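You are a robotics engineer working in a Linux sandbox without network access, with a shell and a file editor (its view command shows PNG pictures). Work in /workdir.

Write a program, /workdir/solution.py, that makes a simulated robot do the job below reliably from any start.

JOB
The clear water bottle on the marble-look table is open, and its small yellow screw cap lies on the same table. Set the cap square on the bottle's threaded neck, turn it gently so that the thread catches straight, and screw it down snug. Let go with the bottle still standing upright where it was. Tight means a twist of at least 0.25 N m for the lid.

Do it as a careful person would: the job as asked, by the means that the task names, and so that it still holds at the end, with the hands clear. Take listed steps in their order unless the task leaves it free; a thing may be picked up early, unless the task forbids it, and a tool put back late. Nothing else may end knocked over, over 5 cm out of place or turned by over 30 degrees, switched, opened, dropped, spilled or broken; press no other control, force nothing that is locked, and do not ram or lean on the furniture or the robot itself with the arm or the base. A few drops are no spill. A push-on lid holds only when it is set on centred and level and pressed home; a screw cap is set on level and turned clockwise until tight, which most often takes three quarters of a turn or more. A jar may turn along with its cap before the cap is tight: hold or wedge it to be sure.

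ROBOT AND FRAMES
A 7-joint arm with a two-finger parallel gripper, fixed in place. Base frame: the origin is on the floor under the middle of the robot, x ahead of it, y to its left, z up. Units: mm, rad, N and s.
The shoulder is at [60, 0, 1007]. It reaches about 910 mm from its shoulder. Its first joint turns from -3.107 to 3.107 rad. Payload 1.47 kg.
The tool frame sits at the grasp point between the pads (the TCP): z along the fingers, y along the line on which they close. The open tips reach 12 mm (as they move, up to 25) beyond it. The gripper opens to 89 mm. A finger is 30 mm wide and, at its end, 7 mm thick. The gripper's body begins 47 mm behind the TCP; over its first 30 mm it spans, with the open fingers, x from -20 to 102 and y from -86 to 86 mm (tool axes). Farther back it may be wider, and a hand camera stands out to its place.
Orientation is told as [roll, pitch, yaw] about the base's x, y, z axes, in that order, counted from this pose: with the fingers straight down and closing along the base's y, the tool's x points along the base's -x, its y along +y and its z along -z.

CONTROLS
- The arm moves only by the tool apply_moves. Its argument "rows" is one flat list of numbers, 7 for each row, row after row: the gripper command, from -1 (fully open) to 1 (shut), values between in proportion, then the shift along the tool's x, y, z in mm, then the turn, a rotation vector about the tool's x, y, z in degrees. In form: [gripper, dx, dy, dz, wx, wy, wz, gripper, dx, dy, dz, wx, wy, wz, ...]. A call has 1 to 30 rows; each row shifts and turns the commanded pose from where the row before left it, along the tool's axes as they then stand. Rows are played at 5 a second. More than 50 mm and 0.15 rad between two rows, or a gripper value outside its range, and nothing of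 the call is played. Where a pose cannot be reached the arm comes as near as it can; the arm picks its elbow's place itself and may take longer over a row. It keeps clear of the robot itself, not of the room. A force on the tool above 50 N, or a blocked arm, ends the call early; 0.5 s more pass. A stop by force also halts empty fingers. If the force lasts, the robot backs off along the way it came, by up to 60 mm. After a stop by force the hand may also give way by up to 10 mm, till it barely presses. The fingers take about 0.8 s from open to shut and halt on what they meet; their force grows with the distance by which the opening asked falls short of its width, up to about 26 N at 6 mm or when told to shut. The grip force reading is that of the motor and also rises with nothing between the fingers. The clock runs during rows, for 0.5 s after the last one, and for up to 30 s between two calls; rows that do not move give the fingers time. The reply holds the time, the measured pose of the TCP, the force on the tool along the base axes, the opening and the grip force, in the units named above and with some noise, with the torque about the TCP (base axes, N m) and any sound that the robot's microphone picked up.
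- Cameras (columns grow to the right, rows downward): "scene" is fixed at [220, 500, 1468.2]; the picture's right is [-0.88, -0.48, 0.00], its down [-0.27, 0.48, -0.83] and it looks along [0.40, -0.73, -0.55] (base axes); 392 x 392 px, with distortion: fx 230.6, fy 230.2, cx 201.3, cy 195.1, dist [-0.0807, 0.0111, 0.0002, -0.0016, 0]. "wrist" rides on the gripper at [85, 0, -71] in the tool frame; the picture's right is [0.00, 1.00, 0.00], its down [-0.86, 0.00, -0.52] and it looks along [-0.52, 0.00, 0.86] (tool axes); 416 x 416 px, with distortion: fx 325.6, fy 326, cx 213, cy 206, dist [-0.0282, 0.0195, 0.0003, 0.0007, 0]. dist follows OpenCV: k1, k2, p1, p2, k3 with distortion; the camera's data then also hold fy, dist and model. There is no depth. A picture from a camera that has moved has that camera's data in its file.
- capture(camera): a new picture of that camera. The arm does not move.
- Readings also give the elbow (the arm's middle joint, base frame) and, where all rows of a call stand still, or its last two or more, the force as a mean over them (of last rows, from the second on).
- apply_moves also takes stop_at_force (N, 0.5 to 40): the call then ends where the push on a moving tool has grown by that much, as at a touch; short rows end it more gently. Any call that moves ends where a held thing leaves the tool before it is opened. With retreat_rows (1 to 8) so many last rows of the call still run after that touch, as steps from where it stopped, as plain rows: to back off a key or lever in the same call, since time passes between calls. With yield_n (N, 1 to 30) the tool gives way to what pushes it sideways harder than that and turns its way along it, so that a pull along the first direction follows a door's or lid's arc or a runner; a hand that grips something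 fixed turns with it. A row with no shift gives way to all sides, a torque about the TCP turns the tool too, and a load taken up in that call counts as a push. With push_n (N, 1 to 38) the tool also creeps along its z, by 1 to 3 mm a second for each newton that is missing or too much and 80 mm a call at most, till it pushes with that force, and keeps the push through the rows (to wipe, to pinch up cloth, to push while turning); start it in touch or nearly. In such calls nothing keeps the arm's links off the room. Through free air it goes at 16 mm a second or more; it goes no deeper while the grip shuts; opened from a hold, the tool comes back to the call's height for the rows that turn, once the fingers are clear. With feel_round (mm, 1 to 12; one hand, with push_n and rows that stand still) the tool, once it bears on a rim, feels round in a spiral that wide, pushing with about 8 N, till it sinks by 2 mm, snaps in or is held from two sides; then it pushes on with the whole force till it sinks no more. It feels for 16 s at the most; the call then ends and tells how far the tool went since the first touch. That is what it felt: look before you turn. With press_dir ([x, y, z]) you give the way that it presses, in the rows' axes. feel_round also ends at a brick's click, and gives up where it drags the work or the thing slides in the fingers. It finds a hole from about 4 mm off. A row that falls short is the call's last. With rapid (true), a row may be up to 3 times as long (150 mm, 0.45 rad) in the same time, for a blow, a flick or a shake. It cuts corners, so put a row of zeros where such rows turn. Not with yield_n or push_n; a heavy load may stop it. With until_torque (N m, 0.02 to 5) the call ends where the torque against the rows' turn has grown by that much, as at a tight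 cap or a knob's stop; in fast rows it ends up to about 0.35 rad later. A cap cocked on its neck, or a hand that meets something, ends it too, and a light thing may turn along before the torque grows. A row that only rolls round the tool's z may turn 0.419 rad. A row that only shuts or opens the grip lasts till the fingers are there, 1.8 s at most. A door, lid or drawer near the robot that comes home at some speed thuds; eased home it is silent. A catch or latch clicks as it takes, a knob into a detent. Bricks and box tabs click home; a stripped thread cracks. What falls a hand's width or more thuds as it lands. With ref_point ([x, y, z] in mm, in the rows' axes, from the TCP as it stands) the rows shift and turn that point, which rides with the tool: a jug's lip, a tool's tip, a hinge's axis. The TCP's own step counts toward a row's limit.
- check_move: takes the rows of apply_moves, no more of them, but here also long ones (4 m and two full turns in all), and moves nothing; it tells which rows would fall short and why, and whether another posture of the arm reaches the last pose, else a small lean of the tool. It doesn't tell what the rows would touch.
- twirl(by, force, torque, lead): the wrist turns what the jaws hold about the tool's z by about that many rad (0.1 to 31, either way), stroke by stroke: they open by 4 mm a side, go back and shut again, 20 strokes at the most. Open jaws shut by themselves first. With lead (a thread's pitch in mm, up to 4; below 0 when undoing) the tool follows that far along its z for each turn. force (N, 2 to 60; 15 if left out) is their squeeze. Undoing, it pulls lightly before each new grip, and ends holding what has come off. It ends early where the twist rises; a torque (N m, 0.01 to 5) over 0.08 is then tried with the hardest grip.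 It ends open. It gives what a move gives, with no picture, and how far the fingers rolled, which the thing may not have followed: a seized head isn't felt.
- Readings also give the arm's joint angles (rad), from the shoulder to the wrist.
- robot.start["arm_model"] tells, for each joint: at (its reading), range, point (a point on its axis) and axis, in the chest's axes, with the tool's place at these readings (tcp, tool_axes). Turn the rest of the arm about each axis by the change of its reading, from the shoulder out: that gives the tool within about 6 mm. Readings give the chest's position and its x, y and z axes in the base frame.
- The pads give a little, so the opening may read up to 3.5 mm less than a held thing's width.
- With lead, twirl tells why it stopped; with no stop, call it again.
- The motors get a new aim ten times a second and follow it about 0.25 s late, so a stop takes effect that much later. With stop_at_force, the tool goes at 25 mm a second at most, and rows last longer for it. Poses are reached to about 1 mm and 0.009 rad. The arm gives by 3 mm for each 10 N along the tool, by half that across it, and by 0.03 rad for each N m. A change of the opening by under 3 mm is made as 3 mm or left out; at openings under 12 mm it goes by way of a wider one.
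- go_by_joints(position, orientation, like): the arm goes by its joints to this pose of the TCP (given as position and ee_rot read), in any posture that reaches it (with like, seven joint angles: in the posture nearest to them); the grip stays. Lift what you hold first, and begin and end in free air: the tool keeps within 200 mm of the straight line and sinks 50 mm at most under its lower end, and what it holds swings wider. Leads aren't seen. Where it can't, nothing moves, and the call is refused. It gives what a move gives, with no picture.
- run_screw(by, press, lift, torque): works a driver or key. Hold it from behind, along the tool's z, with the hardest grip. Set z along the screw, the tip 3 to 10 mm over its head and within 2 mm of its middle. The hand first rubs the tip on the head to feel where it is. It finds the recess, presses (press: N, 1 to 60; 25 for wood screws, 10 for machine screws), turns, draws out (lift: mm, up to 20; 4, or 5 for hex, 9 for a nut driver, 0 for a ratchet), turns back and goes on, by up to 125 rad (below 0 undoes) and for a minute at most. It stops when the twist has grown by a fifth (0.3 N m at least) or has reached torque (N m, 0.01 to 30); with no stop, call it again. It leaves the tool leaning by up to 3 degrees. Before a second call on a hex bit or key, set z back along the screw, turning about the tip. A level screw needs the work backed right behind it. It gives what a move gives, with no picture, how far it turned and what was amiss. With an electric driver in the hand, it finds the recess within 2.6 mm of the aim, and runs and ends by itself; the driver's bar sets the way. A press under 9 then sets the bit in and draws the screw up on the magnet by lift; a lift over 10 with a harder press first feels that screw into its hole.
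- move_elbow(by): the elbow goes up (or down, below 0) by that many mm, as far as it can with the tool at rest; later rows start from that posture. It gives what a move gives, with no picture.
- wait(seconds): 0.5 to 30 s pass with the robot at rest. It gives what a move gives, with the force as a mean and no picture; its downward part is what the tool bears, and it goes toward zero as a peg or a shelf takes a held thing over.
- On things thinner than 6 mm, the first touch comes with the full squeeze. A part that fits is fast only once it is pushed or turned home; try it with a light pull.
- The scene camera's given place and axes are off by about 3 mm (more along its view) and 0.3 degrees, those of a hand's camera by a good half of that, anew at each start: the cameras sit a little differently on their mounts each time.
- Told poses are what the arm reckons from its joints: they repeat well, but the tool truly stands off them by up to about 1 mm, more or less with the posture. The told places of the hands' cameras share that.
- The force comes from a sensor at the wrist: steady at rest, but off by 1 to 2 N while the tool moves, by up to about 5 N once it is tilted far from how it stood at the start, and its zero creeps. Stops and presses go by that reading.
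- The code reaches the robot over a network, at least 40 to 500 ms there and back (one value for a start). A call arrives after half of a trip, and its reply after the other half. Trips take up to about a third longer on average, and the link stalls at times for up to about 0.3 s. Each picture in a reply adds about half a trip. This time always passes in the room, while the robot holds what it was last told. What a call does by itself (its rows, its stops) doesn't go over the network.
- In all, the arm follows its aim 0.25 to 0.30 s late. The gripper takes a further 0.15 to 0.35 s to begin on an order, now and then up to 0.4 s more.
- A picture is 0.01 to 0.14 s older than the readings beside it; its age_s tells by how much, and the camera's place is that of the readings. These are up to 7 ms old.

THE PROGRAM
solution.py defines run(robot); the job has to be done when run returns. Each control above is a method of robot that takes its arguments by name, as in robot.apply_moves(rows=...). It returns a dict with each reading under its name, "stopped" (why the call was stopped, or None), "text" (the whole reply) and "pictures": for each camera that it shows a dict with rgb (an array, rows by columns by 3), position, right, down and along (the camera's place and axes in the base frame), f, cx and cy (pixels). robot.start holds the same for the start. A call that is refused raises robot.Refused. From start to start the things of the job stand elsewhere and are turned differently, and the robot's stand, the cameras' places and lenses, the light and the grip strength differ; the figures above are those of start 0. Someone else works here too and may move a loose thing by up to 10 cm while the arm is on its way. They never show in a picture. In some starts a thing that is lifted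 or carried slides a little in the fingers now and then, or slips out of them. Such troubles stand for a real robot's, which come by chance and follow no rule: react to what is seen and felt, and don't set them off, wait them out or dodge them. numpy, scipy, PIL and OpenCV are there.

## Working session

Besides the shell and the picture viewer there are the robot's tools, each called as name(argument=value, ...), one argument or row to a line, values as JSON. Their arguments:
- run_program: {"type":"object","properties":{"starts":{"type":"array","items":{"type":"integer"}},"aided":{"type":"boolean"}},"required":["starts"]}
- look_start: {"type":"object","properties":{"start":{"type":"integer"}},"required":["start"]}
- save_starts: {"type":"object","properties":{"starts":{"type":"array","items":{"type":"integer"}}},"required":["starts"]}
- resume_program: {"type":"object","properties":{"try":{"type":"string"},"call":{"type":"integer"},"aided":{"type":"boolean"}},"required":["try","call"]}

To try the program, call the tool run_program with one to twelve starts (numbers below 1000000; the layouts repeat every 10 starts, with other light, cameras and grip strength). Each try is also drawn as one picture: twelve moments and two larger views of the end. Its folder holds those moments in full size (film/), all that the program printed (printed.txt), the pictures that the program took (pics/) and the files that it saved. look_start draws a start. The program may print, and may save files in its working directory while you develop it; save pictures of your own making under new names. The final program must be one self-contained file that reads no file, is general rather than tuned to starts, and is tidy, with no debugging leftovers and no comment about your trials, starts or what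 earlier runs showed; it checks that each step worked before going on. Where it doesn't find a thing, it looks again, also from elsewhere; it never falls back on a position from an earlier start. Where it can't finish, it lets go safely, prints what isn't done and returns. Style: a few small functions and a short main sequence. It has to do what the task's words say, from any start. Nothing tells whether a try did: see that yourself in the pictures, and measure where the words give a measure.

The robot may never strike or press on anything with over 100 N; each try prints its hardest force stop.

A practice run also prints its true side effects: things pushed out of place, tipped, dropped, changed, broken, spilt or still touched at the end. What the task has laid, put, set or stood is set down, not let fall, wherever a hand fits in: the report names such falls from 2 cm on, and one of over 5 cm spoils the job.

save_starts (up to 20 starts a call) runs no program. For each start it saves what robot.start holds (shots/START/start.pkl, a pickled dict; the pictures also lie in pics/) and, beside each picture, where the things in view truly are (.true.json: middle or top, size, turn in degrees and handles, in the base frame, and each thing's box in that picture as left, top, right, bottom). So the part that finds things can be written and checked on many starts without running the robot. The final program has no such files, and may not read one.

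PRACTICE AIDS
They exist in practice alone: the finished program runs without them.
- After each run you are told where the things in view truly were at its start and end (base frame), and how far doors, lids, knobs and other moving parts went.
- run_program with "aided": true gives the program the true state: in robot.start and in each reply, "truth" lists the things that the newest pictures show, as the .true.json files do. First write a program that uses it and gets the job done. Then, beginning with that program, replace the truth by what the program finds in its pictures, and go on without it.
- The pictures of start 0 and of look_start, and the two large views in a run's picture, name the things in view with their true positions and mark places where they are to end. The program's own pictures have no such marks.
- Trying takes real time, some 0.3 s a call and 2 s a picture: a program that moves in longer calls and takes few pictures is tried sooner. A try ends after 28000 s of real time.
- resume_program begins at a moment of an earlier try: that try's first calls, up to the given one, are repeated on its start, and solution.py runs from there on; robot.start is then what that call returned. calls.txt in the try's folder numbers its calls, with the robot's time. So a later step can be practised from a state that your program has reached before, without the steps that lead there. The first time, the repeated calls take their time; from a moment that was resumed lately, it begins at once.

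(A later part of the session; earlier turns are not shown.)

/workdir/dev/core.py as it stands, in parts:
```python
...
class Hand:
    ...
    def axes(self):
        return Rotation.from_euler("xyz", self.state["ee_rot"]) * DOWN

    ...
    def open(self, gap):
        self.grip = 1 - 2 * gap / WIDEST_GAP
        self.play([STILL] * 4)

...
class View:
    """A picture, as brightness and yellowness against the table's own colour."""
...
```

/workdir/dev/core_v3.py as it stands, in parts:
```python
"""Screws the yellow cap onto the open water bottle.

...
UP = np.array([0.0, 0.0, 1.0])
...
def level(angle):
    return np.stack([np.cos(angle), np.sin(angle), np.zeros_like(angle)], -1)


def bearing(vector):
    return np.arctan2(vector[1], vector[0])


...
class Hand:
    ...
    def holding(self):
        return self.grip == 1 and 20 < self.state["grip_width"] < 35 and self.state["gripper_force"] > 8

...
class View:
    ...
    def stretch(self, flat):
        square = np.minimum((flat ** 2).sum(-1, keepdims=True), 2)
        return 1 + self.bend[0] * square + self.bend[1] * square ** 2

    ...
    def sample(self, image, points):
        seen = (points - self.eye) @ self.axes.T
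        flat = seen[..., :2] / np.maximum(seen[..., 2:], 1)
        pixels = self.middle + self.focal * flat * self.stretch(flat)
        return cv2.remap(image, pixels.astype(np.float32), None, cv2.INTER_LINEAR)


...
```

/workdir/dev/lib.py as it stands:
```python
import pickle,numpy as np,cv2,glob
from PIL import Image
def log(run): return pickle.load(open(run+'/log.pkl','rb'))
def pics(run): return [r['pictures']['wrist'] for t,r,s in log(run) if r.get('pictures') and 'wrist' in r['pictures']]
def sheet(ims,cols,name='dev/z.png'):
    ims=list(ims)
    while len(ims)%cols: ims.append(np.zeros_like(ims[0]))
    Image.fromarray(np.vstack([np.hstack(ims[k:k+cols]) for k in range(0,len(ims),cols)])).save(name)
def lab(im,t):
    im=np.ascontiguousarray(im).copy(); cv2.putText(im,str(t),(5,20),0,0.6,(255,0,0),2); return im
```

View /workdir/dev/z.png

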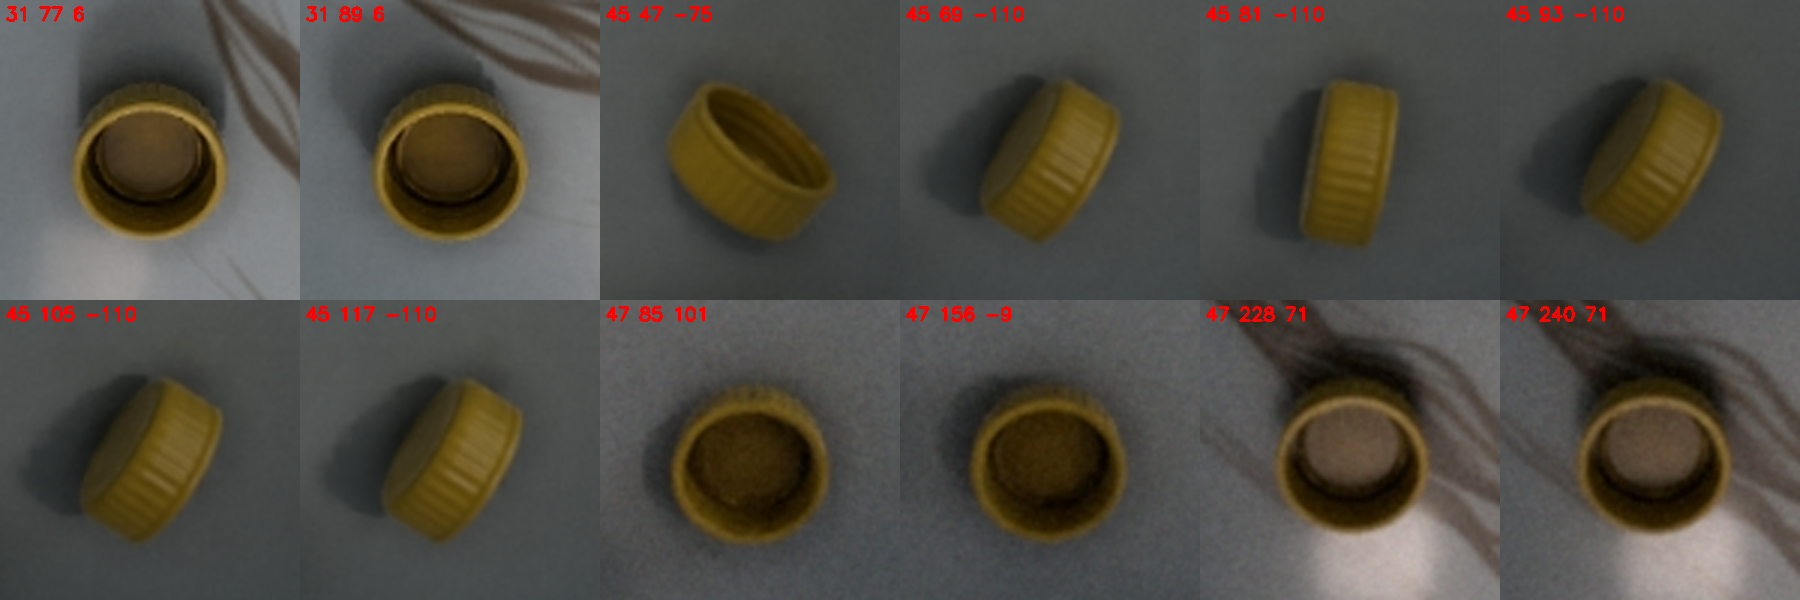

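```bash
cd /workdir/dev; cat > p3.py <<'E'
from lib import *
from core import *
data=pickle.load(open('/tmp/capdata.pkl','rb'))
def blobs(view):
    labels, _ = ndimage.label(ndimage.binary_fill_holes(view.yellow > 0.17))
    rows, columns = np.indices(labels.shape)
    for label in np.flatnonzero(np.bincount(labels.ravel()) > 40)[1:]:
        blob = labels == label
        pixel = np.array([columns[blob].mean(), rows[blob].mean()])
        away = np.hypot(columns - pixel[0], rows - pixel[1])
        radius = away[blob].max()
        fill = blob.sum()/(np.pi*radius**2)
        ray = view.ray(pixel)
        dist = 17 * view.focal[0] / radius / (ray @ view.axes[2]) ** 1.5
        yield ray,dist,fill,np.median(view.yellow[blob]),np.median(view.yellow[(away > 1.3*radius) & (away < 1.8*radius)])
from collections import defaultdict
S=defaultdict(list); F=[]
for run,n,p,lid,pos,w,seen in data:
    v=View(p); c=np.array(lid['centre'])
    for ray,dist,fill,y,g in blobs(v):
        L=(c[2]-v.eye[2])/ray[2]; at=v.eye+L*ray
        if np.linalg.norm(at-c)<10 and seen:
            if 20<w<35: continue
            kind=('top' if c[2]>1000 else 'table', int(round(lid['tilt']/90)*90), 'near' if L<160 else 'mid' if L<260 else 'far')
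            S[kind].append((dist/L,fill,y,g,np.linalg.norm(at-c)))
        else:
            for z in (886.5,1090):
                L=(z-v.eye[2])/ray[2]
                if 0.75<dist/L<1.35 and fill>0.3 and y>0.2 and g<0.08: F.append((run,n,z,round(dist/L,2),round(fill,2),round(y,2),round(g,2),(v.eye+L*ray).round().tolist()))
np.set_printoptions(precision=2,suppress=True,linewidth=200)
for k in sorted(S):
    a=np.array(S[k]); print(k,len(a),'min',a.min(0),'p5',np.percentile(a,5,axis=0),'max',a.max(0))
print(len(F))
for f in F[:70]: print(f)
E
python p3.py
```

```text
('table', 0, 'far') 7 min [1.12 0.38 0.23 0.   3.56] p5 [1.17 0.39 0.23 0.   5.22] max [1.57 0.96 0.26 0.01 9.83]
('table', 0, 'mid') 60 min [ 1.01  0.81  0.26 -0.    0.64] p5 [1.01 0.83 0.27 0.   0.79] max [1.11 0.96 0.3  0.01 4.47]
('table', 0, 'near') 113 min [ 1.01  0.84  0.24 -0.01  0.09] p5 [ 1.02  0.87  0.25 -0.01  0.69] max [1.09 0.95 0.3  0.01 6.39]
('table', 90, 'mid') 6 min [1.03 0.51 0.25 0.   2.16] p5 [1.03 0.51 0.25 0.   2.22] max [1.06 0.7  0.29 0.01 3.14]
('table', 90, 'near') 2 min [0.95 0.74 0.3  0.01 3.6 ] p5 [0.95 0.74 0.3  0.01 3.64] max [0.99 0.76 0.31 0.01 4.55]
('table', 180, 'far') 1 min [1.04 0.58 0.23 0.   4.88] p5 [1.04 0.58 0.23 0.   4.88] max [1.04 0.58 0.23 0.   4.88]
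('table', 180, 'mid') 6 min [ 0.98  0.29  0.19 -0.02  2.68] p5 [ 0.98  0.29  0.2  -0.02  2.71] max [1.09 0.97 0.27 0.01 8.74]
('table', 180, 'near') 6 min [ 1.02  0.84  0.23 -0.01  2.39] p5 [ 1.02  0.84  0.23 -0.01  2.44] max [1.05 0.91 0.24 0.01 3.72]
('top', 0, 'far') 66 min [ 0.95  0.51  0.23 -0.01  0.63] p5 [ 0.99  0.71  0.24 -0.01  0.93] max [1.17 1.   0.29 0.01 8.99]
('top', 0, 'mid') 19 min [ 0.97  0.79  0.21 -0.02  0.3 ] p5 [ 0.98  0.85  0.25 -0.01  0.5 ] max [1.13 0.98 0.28 0.   2.85]
('top', 0, 'near') 3 min [0.79 0.26 0.19 0.   2.79] p5 [0.8  0.28 0.19 0.   2.87] max [7.69 0.55 0.24 0.13 9.96]
215
('019_start1', 12, 1090, np.float64(0.83), np.float64(0.39), np.float32(0.36), np.float32(0.0), [591.0, 453.0, 1090.0])
('019_start1', 43, 1090, np.float64(1.08), np.float64(0.32), np.float32(0.37), np.float32(-0.02), [456.0, 346.0, 1090.0])
('021_start0', 23, 886.5, np.float64(0.9), np.float64(0.32), np.float32(0.34), np.float32(0.0), [428.0, 458.0, 886.0])
('021_start1', 11, 1090, np.float64(0.87), np.float64(0.38), np.float32(0.35), np.float32(0.0), [587.0, 457.0, 1090.0])
('021_start1', 39, 1090, np.float64(0.84), np.float64(0.32), np.float32(0.36), np.float32(-0.02), [453.0, 357.0, 1090.0])
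('021_start4', 25, 1090, np.float64(0.83), np.float64(0.34), np.float32(0.36), np.float32(-0.0), [435.0, 444.0, 1090.0])
('021_start5', 39, 1090, np.float64(0.8), np.float64(0.54), np.float32(0.35), np.float32(-0.0), [414.0, 421.0, 1090.0])
('021_start6', 35, 1090, np.float64(0.85), np.float64(0.44), np.float32(0.35), np.float32(0.0), [324.0, 441.0, 1090.0])
('021_start6', 39, 1090, np.float64(0.82), np.float64(0.4), np.float32(0.35), np.float32(0.0), [322.0, 440.0, 1090.0])
('021_start9', 24, 1090, np.float64(0.76), np.float64(0.45), np.float32(0.32), np.float32(-0.01), [334.0, 323.0, 1090.0])
('021_start9', 26, 1090, np.float64(1.03), np.float64(0.36), np.float32(0.34), np.float32(-0.01), [325.0, 302.0, 1090.0])
('028_start0', 23, 886.5, np.float64(0.89), np.float64(0.31), np.float32(0.34), np.float32(0.0), [428.0, 458.0, 886.0])
('028_start1', 11, 1090, np.float64(0.83), np.float64(0.39), np.float32(0.35), np.float32(0.0), [587.0, 457.0, 1090.0])
('028_start1', 39, 1090, np.float64(0.82), np.float64(0.34), np.float32(0.36), np.float32(-0.02), [451.0, 359.0, 1090.0])
('028_start1', 46, 1090, np.float64(0.91), np.float64(0.33), np.float32(0.36), np.float32(-0.02), [448.0, 354.0, 1090.0])
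('028_start1', 90, 886.5, np.float64(0.85), np.float64(0.48), np.float32(0.3), np.float32(0.05), [699.0, -153.0, 886.0])
('028_start1', 90, 1090, np.float64(1.26), np.float64(0.48), np.float32(0.3), np.float32(0.05), [605.0, -55.0, 1090.0])
('028_start1', 107, 1090, np.float64(0.98), np.float64(0.84), np.float32(0.25), np.float32(0.0), [661.0, 389.0, 1090.0])
('028_start1', 109, 1090, np.float64(1.02), np.float64(0.86), np.float32(0.25), np.float32(-0.01), [660.0, 389.0, 1090.0])
('028_start1', 109, 886.5, np.float64(0.98), np.float64(0.5), np.float32(0.31), np.float32(0.07), [699.0, -151.0, 886.0])
('028_start4', 27, 886.5, np.float64(1.16), np.float64(0.99), np.float32(0.27), np.float32(0.0), [650.0, 275.0, 886.0])
('028_start4', 29, 886.5, np.float64(1.14), np.float64(0.97), np.float32(0.27), np.float32(0.0), [648.0, 275.0, 886.0])
('028_start4', 47, 1090, np.float64(0.84), np.float64(0.34), np.float32(0.35), np.float32(-0.0), [433.0, 444.0, 1090.0])
('028_start5', 39, 1090, np.float64(0.79), np.float64(0.54), np.float32(0.35), np.float32(-0.0), [415.0, 421.0, 1090.0])
('028_start5', 98, 1090, np.float64(1.04), np.float64(0.46), np.float32(0.25), np.float32(-0.0), [569.0, 493.0, 1090.0])
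('028_start5', 100, 1090, np.float64(1.03), np.float64(0.87), np.float32(0.25), np.float32(-0.0), [577.0, 492.0, 1090.0])
('028_start5', 102, 1090, np.float64(1.02), np.float64(0.83), np.float32(0.25), np.float32(-0.0), [579.0, 491.0, 1090.0])
('028_start7', 95, 886.5, np.float64(1.32), np.float64(0.52), np.float32(0.3), np.float32(0.06), [649.0, -170.0, 886.0])
('028_start7', 110, 1090, np.float64(0.97), np.float64(0.68), np.float32(0.25), np.float32(0.0), [550.0, 478.0, 1090.0])
('028_start7', 114, 1090, np.float64(0.99), np.float64(0.82), np.float32(0.25), np.float32(-0.01), [553.0, 479.0, 1090.0])
('028_start8', 46, 1090, np.float64(0.75), np.float64(0.56), np.float32(0.36), np.float32(-0.0), [420.0, 369.0, 1090.0])
('028_start8', 104, 886.5, np.float64(0.95), np.float64(0.42), np.float32(0.25), np.float32(-0.0), [645.0, 383.0, 886.0])
('028_start9', 24, 1090, np.float64(0.78), np.float64(0.46), np.float32(0.32), np.float32(-0.01), [332.0, 322.0, 1090.0])
('028_start9', 26, 1090, np.float64(1.01), np.float64(0.35), np.float32(0.33), np.float32(-0.01), [325.0, 302.0, 1090.0])
('029_start20', 5, 886.5, np.float64(1.14), np.float64(0.94), np.float32(0.26), np.float32(0.01), [604.0, 175.0, 886.0])
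('029_start20', 7, 886.5, np.float64(1.14), np.float64(0.96), np.float32(0.27), np.float32(0.01), [603.0, 175.0, 886.0])
('029_start20', 23, 886.5, np.float64(1.01), np.float64(0.32), np.float32(0.33), np.float32(-0.0), [426.0, 455.0, 886.0])
('029_start21', 32, 886.5, np.float64(1.13), np.float64(0.92), np.float32(0.26), np.float32(0.01), [672.0, 174.0, 886.0])
('029_start21', 34, 886.5, np.float64(1.16), np.float64(0.97), np.float32(0.26), np.float32(0.01), [670.0, 174.0, 886.0])
('029_start21', 54, 1090, np.float64(0.84), np.float64(0.31), np.float32(0.35), np.float32(-0.0), [455.0, 356.0, 1090.0])
('029_start21', 102, 886.5, np.float64(1.08), np.float64(0.52), np.float32(0.3), np.float32(0.06), [695.0, -152.0, 886.0])
('029_start21', 119, 1090, np.float64(0.98), np.float64(0.86), np.float32(0.25), np.float32(0.0), [651.0, 381.0, 1090.0])
('029_start21', 121, 1090, np.float64(1.03), np.float64(0.9), np.float32(0.24), np.float32(-0.0), [651.0, 381.0, 1090.0])
('029_start24', 5, 886.5, np.float64(1.2), np.float64(0.98), np.float32(0.26), np.float32(0.02), [636.0, 287.0, 886.0])
('029_start24', 7, 886.5, np.float64(1.17), np.float64(0.95), np.float32(0.26), np.float32(0.01), [636.0, 287.0, 886.0])
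('029_start24', 25, 1090, np.float64(0.78), np.float64(0.35), np.float32(0.35), np.float32(0.0), [436.0, 448.0, 1090.0])
('029_start24', 27, 1090, np.float64(1.17), np.float64(0.34), np.float32(0.37), np.float32(0.0), [432.0, 431.0, 1090.0])
('029_start24', 34, 1090, np.float64(1.22), np.float64(0.3), np.float32(0.37), np.float32(0.0), [431.0, 428.0, 1090.0])
('029_start25', 23, 886.5, np.float64(1.17), np.float64(0.98), np.float32(0.25), np.float32(0.01), [669.0, 250.0, 886.0])
('029_start25', 25, 886.5, np.float64(1.16), np.float64(0.97), np.float32(0.25), np.float32(0.01), [670.0, 249.0, 886.0])
('029_start25', 57, 1090, np.float64(0.79), np.float64(0.54), np.float32(0.34), np.float32(-0.02), [414.0, 422.0, 1090.0])
('029_start25', 64, 1090, np.float64(0.86), np.float64(0.54), np.float32(0.34), np.float32(-0.02), [408.0, 414.0, 1090.0])
('029_start25', 122, 1090, np.float64(0.94), np.float64(0.54), np.float32(0.26), np.float32(0.0), [563.0, 494.0, 1090.0])
('029_start25', 124, 1090, np.float64(1.03), np.float64(0.89), np.float32(0.26), np.float32(-0.01), [569.0, 493.0, 1090.0])
('029_start25', 126, 1090, np.float64(1.0), np.float64(0.82), np.float32(0.26), np.float32(-0.0), [572.0, 492.0, 1090.0])
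('029_start26', 27, 1090, np.float64(0.79), np.float64(0.36), np.float32(0.33), np.float32(0.0), [322.0, 443.0, 1090.0])
('029_start26', 34, 1090, np.float64(0.97), np.float64(0.39), np.float32(0.33), np.float32(0.0), [315.0, 438.0, 1090.0])
('029_start27', 99, 1090, np.float64(1.01), np.float64(0.56), np.float32(0.24), np.float32(0.0), [557.0, 481.0, 1090.0])
('029_start27', 103, 1090, np.float64(1.02), np.float64(0.8), np.float32(0.24), np.float32(-0.01), [565.0, 477.0, 1090.0])
('029_start30', 23, 886.5, np.float64(0.99), np.float64(0.33), np.float32(0.33), np.float32(0.0), [426.0, 458.0, 886.0])
('029_start30', 78, 886.5, np.float64(1.23), np.float64(0.48), np.float32(0.3), np.float32(0.06), [654.0, -168.0, 886.0])
('029_start31', 11, 1090, np.float64(0.93), np.float64(0.38), np.float32(0.34), np.float32(0.0), [592.0, 460.0, 1090.0])
('029_start31', 23, 886.5, np.float64(1.14), np.float64(0.95), np.float32(0.26), np.float32(0.01), [672.0, 180.0, 886.0])
('029_start31', 25, 886.5, np.float64(1.14), np.float64(0.97), np.float32(0.26), np.float32(0.01), [671.0, 180.0, 886.0])
('029_start31', 25, 886.5, np.float64(0.79), np.float64(0.45), np.float32(0.3), np.float32(0.04), [699.0, -150.0, 886.0])
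('029_start31', 25, 1090, np.float64(1.18), np.float64(0.45), np.float32(0.3), np.float32(0.04), [605.0, -53.0, 1090.0])
('029_start31', 57, 1090, np.float64(0.88), np.float64(0.31), np.float32(0.35), np.float32(-0.01), [455.0, 354.0, 1090.0])
('029_start31', 64, 1090, np.float64(0.95), np.float64(0.31), np.float32(0.35), np.float32(-0.01), [453.0, 349.0, 1090.0])
('029_start31', 109, 886.5, np.float64(0.81), np.float64(0.45), np.float32(0.31), np.float32(0.03), [699.0, -150.0, 886.0])
('029_start31', 109, 1090, np.float64(1.2), np.float64(0.45), np.float32(0.31), np.float32(0.03), [605.0, -53.0, 1090.0])
```

```bash
cd /workdir/dev; cat > p4.py <<'E'
from lib import *
from core import *
data=pickle.load(open('/tmp/capdata.pkl','rb'))
sel=[x for x in data if x[3]['centre'][2]<900 and x[3]['tilt']>45]
ims=[]
for x in sel:
    v=View(x[2]); c=np.array(x[3]['centre']); q=(c-v.eye)@v.axes.T; u=(v.middle+v.focal*q[:2]/q[2]).astype(int)
    if not (0<u[0]<416 and 0<u[1]<416) or q[2]<150: continue
    if len(ims)>0 and x[0][-2:]=='45' and x[1]>82: continue
    if x[0][-2:]=='31' and x[1]>95: continue
    h=int(v.focal[0]*30/q[2])
    crop=lambda a: cv2.resize(np.pad(a,((80,80),(80,80),(0,0)))[u[1]+80-h:u[1]+80+h,u[0]+80-h:u[0]+80+h],(130,130),interpolation=cv2.INTER_NEAREST)
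    y=v.yellow; m=np.dstack([(y>0.12)*120+(y>0.17)*135,(y>0.145)*120+(y>0.21)*135,0*y]).astype(np.uint8)
    ims.append(np.vstack([lab(crop(x[2]['rgb']),x[0][-2:]+' %d'%x[1]),crop(m)]))
print(len(ims))
sheet(ims,13,'z.png')
E
python p4.py
```

```text
45
```

View /workdir/dev/z.png

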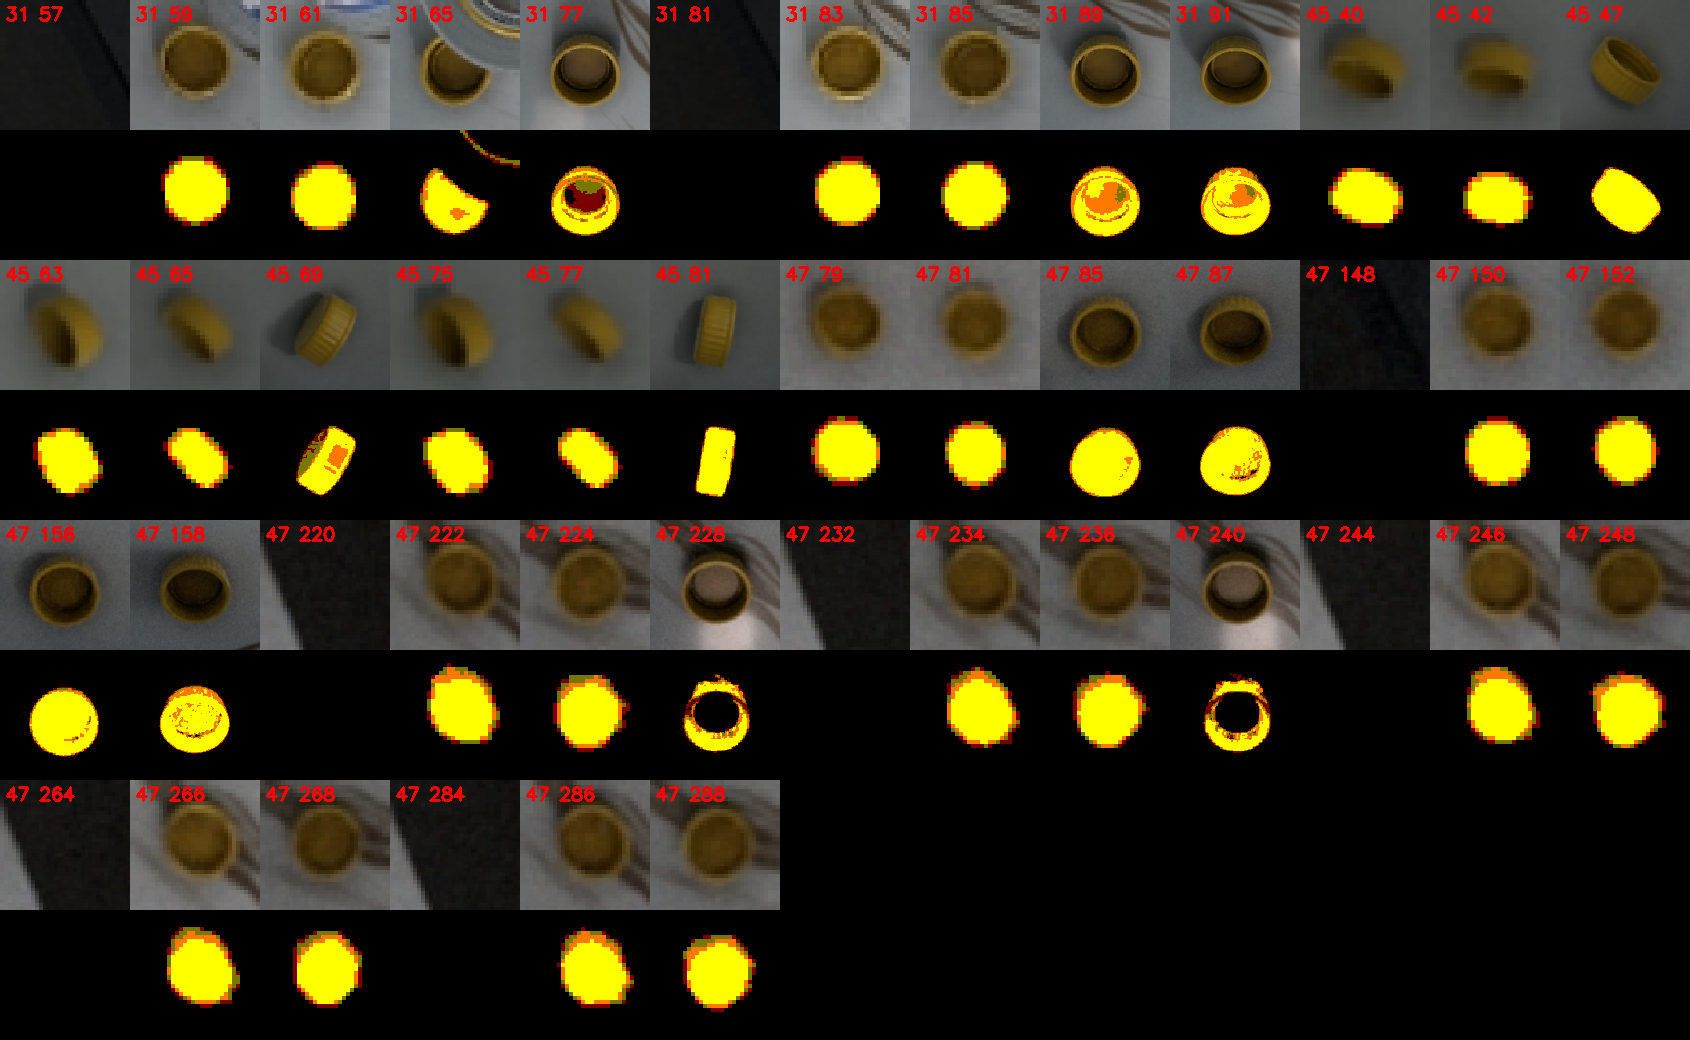

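```bash
cd /workdir/dev; cat > p5.py <<'E'
from lib import *
import core_v3 as old
from core_v3 import *
import os
class V(View):
    def ray(self, pixels):
        flat = (pixels - self.middle) / self.focal
        rays = self.axes[2] + flat / self.stretch(flat) @ self.axes[:2]
        return rays / np.linalg.norm(rays, axis=-1, keepdims=True)
def patches(view):
    labels, _ = ndimage.label(ndimage.binary_fill_holes(ndimage.binary_closing(view.yellow > 0.17)))
    for label in np.flatnonzero(np.bincount(labels.ravel()) > 50)[1:]:
        rays = view.ray(np.argwhere(labels == label)[:, ::-1])
        ray = rays.mean(0)
        spreads, ways = np.linalg.eigh(np.cov(rays.T))
        short, long = 2 * np.sqrt(spreads[1:])
        area = ((rays @ view.axes[2]) ** 3).sum() / view.focal.prod()
        around = level(np.linspace(0, 2 * np.pi, 32))[None, :, :2] @ ways[:, 1:].T
        ground = np.median(view.sample(view.yellow, view.eye + 100 * (ray + 1.6 * long * around)))
        yield ray, 16.5/long, short/long, area/(np.pi*short*long), np.median(view.yellow[labels==label]), ground, ways[:,2]
if __name__=='__main__':
  from collections import defaultdict
  S=defaultdict(list); F=[]; M=[]
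  for d in sorted(glob.glob('../runs/02[89]*')+glob.glob('../runs/03[35]*')):
    if not os.path.exists(d+'/log.pkl'): continue
    l=log(d)
    lids=[next((t for t in r.get('truth') or [] if t['name']=='lid'),None) for _,r,_ in l]
    bots=[next((t for t in r.get('truth') or [] if t['name']=='water bottle'),None) for _,r,_ in l]
    for n,(tag,r,s) in enumerate(l):
        if tag!='capture' or (20<s['grip_width']<35): continue
        prev=next((t for t in lids[n::-1] if t),None); nxt=next((t for t in lids[n:] if t),None)
        cands=[t for t in (nxt,prev) if t]
        b=next((t for t in bots[n::-1] if t),None)
        if prev and b and 1085<prev['centre'][2]<1095: cands.append(dict(centre=b['centre'][:2]+[1090],tilt=0))
        v=V(r['pictures']['wrist']); hit=False
        for ray,dist,rnd,sol,y,g,way in patches(v):
            ok=False
            for lid in cands:
                c=np.array(lid['centre']); L=(c[2]-v.eye[2])/ray[2]; at=v.eye+L*ray
                if np.linalg.norm(at-c)<12 and dist/L<2:
                    kind=('top' if c[2]>1000 else 'table', int(round(lid['tilt']/90)*90), 'near' if L<170 else 'mid' if L<260 else 'far')
                    S[kind].append((dist/L,rnd,sol,y,g,np.linalg.norm(at-c))); ok=hit=True
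                    if not(0.85<dist/L<1.3 and sol>0.92 and y>0.2 and g<0.07): M.append((d[8:],n,kind,np.round([dist/L,rnd,sol,y,g],2).tolist()))
                    if kind[1]==90 and kind[2]!='near': print(d[8:],n,'axis',round(np.degrees(bearing(np.cross(way,UP)))%180),'round',round(rnd,2),lid['yaw'])
                    break
            if not ok:
                for z in (886.5,1090):
                    L=(z-v.eye[2])/ray[2]
                    if 0.85<dist/L<1.3 and sol>0.9 and y>0.2 and g<0.07 and rnd>0.35: F.append((d[8:],n,z,np.round([dist/L,rnd,sol,y,g],2).tolist(),(v.eye+L*ray).round().tolist()))
  np.set_printoptions(precision=2,suppress=True,linewidth=200)
  for k in sorted(S):
    a=np.array(S[k]); print(k,len(a),'min',a.min(0),'p5',np.percentile(a,5,axis=0),'max',a.max(0))
  print('missed',len(M))
  for f in M[:40]: print(f)
  print('false',len(F))
  for f in F[:60]: print(f)
E
python p5.py
```

```text
035_start45 40 axis 18 round 0.79 -75.0
035_start45 42 axis 12 round 0.79 -75.0
035_start45 47 axis 14 round 0.72 -75.0
035_start45 63 axis 164 round 0.79 -110.0
035_start45 65 axis 161 round 0.63 -110.0
035_start45 69 axis 160 round 0.48 -110.0
035_start45 75 axis 167 round 0.79 -110.0
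035_start45 77 axis 162 round 0.63 -110.0
035_start45 81 axis 160 round 0.46 -110.0
035_start45 87 axis 165 round 0.8 -110.0
035_start45 89 axis 159 round 0.61 -110.0
035_start45 93 axis 160 round 0.49 -110.0
035_start45 99 axis 167 round 0.79 -110.0
035_start45 101 axis 161 round 0.63 -110.0
035_start45 105 axis 160 round 0.49 -110.0
035_start45 111 axis 166 round 0.81 -110.0
035_start45 113 axis 161 round 0.67 -110.0
035_start45 117 axis 160 round 0.48 -110.0
035_start45 123 axis 163 round 0.78 -110.0
035_start45 125 axis 160 round 0.64 -110.0
035_start45 143 axis 162 round 0.78 -110.0
035_start45 145 axis 161 round 0.62 -110.0
('table', 0, 'far') 109 min [ 1.03  0.44  0.95  0.23 -0.02  0.34] p5 [1.07 0.9  0.97 0.25 0.   1.04] max [1.58 0.99 0.99 0.28 0.02 9.83]
('table', 0, 'mid') 49 min [1.02 0.94 0.99 0.26 0.   0.64] p5 [1.04 0.95 0.99 0.27 0.   0.82] max [1.1  1.   1.   0.3  0.01 4.26]
('table', 0, 'near') 97 min [ 1.    0.94  0.97  0.24 -0.01  0.14] p5 [ 1.01  0.94  0.98  0.25 -0.01  0.59] max [1.09 0.98 1.   0.3  0.01 6.18]
('table', 90, 'far') 16 min [1.07 0.61 0.97 0.26 0.01 0.6 ] p5 [1.07 0.62 0.97 0.26 0.01 0.62] max [1.14 0.81 0.99 0.27 0.01 1.95]
('table', 90, 'mid') 6 min [0.95 0.46 0.95 0.25 0.   2.2 ] p5 [0.95 0.46 0.95 0.25 0.   2.26] max [1.01 0.72 0.99 0.29 0.   3.15]
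('table', 90, 'near') 2 min [0.96 0.8  0.98 0.3  0.01 3.57] p5 [0.97 0.8  0.98 0.3  0.01 3.61] max [0.99 0.84 0.99 0.31 0.01 4.41]
('table', 180, 'far') 25 min [1.02 0.66 0.94 0.23 0.   2.76] p5 [1.05 0.86 0.97 0.25 0.01 2.83] max [1.19 0.99 0.99 0.28 0.02 4.85]
('table', 180, 'mid') 6 min [ 0.92  0.5   0.52  0.19 -0.02  2.62] p5 [ 0.92  0.51  0.54  0.2  -0.02  2.68] max [1.08 0.99 1.   0.27 0.   8.69]
('table', 180, 'near') 6 min [ 1.02  0.93  0.98  0.23 -0.01  2.27] p5 [ 1.02  0.93  0.98  0.23 -0.01  2.34] max [1.06 0.97 1.   0.24 0.01 3.6 ]
('top', 0, 'far') 93 min [ 0.96  0.48  0.88  0.23 -0.01  0.63] p5 [ 0.98  0.66  0.93  0.24 -0.01  0.98] max [ 1.14  0.98  1.    0.29  0.01 11.83]
('top', 0, 'mid') 16 min [ 1.05  0.97  0.99  0.25 -0.01  0.35] p5 [ 1.06  0.97  0.99  0.26 -0.01  0.51] max [ 1.11  1.    1.    0.28 -0.    2.87]
('top', 0, 'near') 2 min [0.94 0.87 0.99 0.25 0.   1.12] p5 [0.95 0.87 0.99 0.25 0.   1.12] max [0.96 0.87 1.   0.27 0.   1.18]
missed 8
('029_start25', 122, ('top', 0, 'far'), [1.0, 0.65, 0.91, 0.26, 0.0])
('029_start27', 99, ('top', 0, 'far'), [1.04, 0.64, 0.92, 0.24, 0.0])
('029_start31', 29, ('table', 0, 'far'), [1.58, 0.44, 0.95, 0.23, 0.0])
('033_start31', 77, ('table', 180, 'mid'), [1.08, 0.99, 1.0, 0.19, 0.0])
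('033_start35', 102, ('top', 0, 'far'), [1.14, 0.48, 0.88, 0.25, 0.0])
('033_start38', 81, ('top', 0, 'far'), [1.12, 0.57, 0.91, 0.25, 0.0])
('035_start47', 228, ('table', 180, 'mid'), [0.94, 0.5, 0.57, 0.24, -0.02])
('035_start47', 240, ('table', 180, 'mid'), [0.92, 0.52, 0.52, 0.24, -0.02])
false 8
('028_start6', 7, 1090, [0.87, 0.79, 0.91, 0.3, 0.02], [584.0, -39.0, 1090.0])
('029_start26', 7, 1090, [0.87, 0.81, 0.91, 0.3, 0.0], [584.0, -40.0, 1090.0])
('033_start29', 68, 886.5, [1.2, 0.44, 0.93, 0.22, 0.03], [385.0, 161.0, 886.0])
('033_start36', 7, 1090, [0.86, 0.79, 0.91, 0.3, 0.0], [587.0, -40.0, 1090.0])
('033_start36', 80, 1090, [0.86, 0.8, 0.91, 0.3, 0.0], [587.0, -40.0, 1090.0])
('033_start38', 97, 1090, [0.9, 0.41, 0.94, 0.32, 0.0], [394.0, 457.0, 1090.0])
('035_start42', 18, 1090, [1.26, 0.52, 0.91, 0.33, 0.0], [326.0, 508.0, 1090.0])
('035_start47', 156, 886.5, [1.15, 0.48, 0.92, 0.36, -0.0], [446.0, 475.0, 886.0])
```

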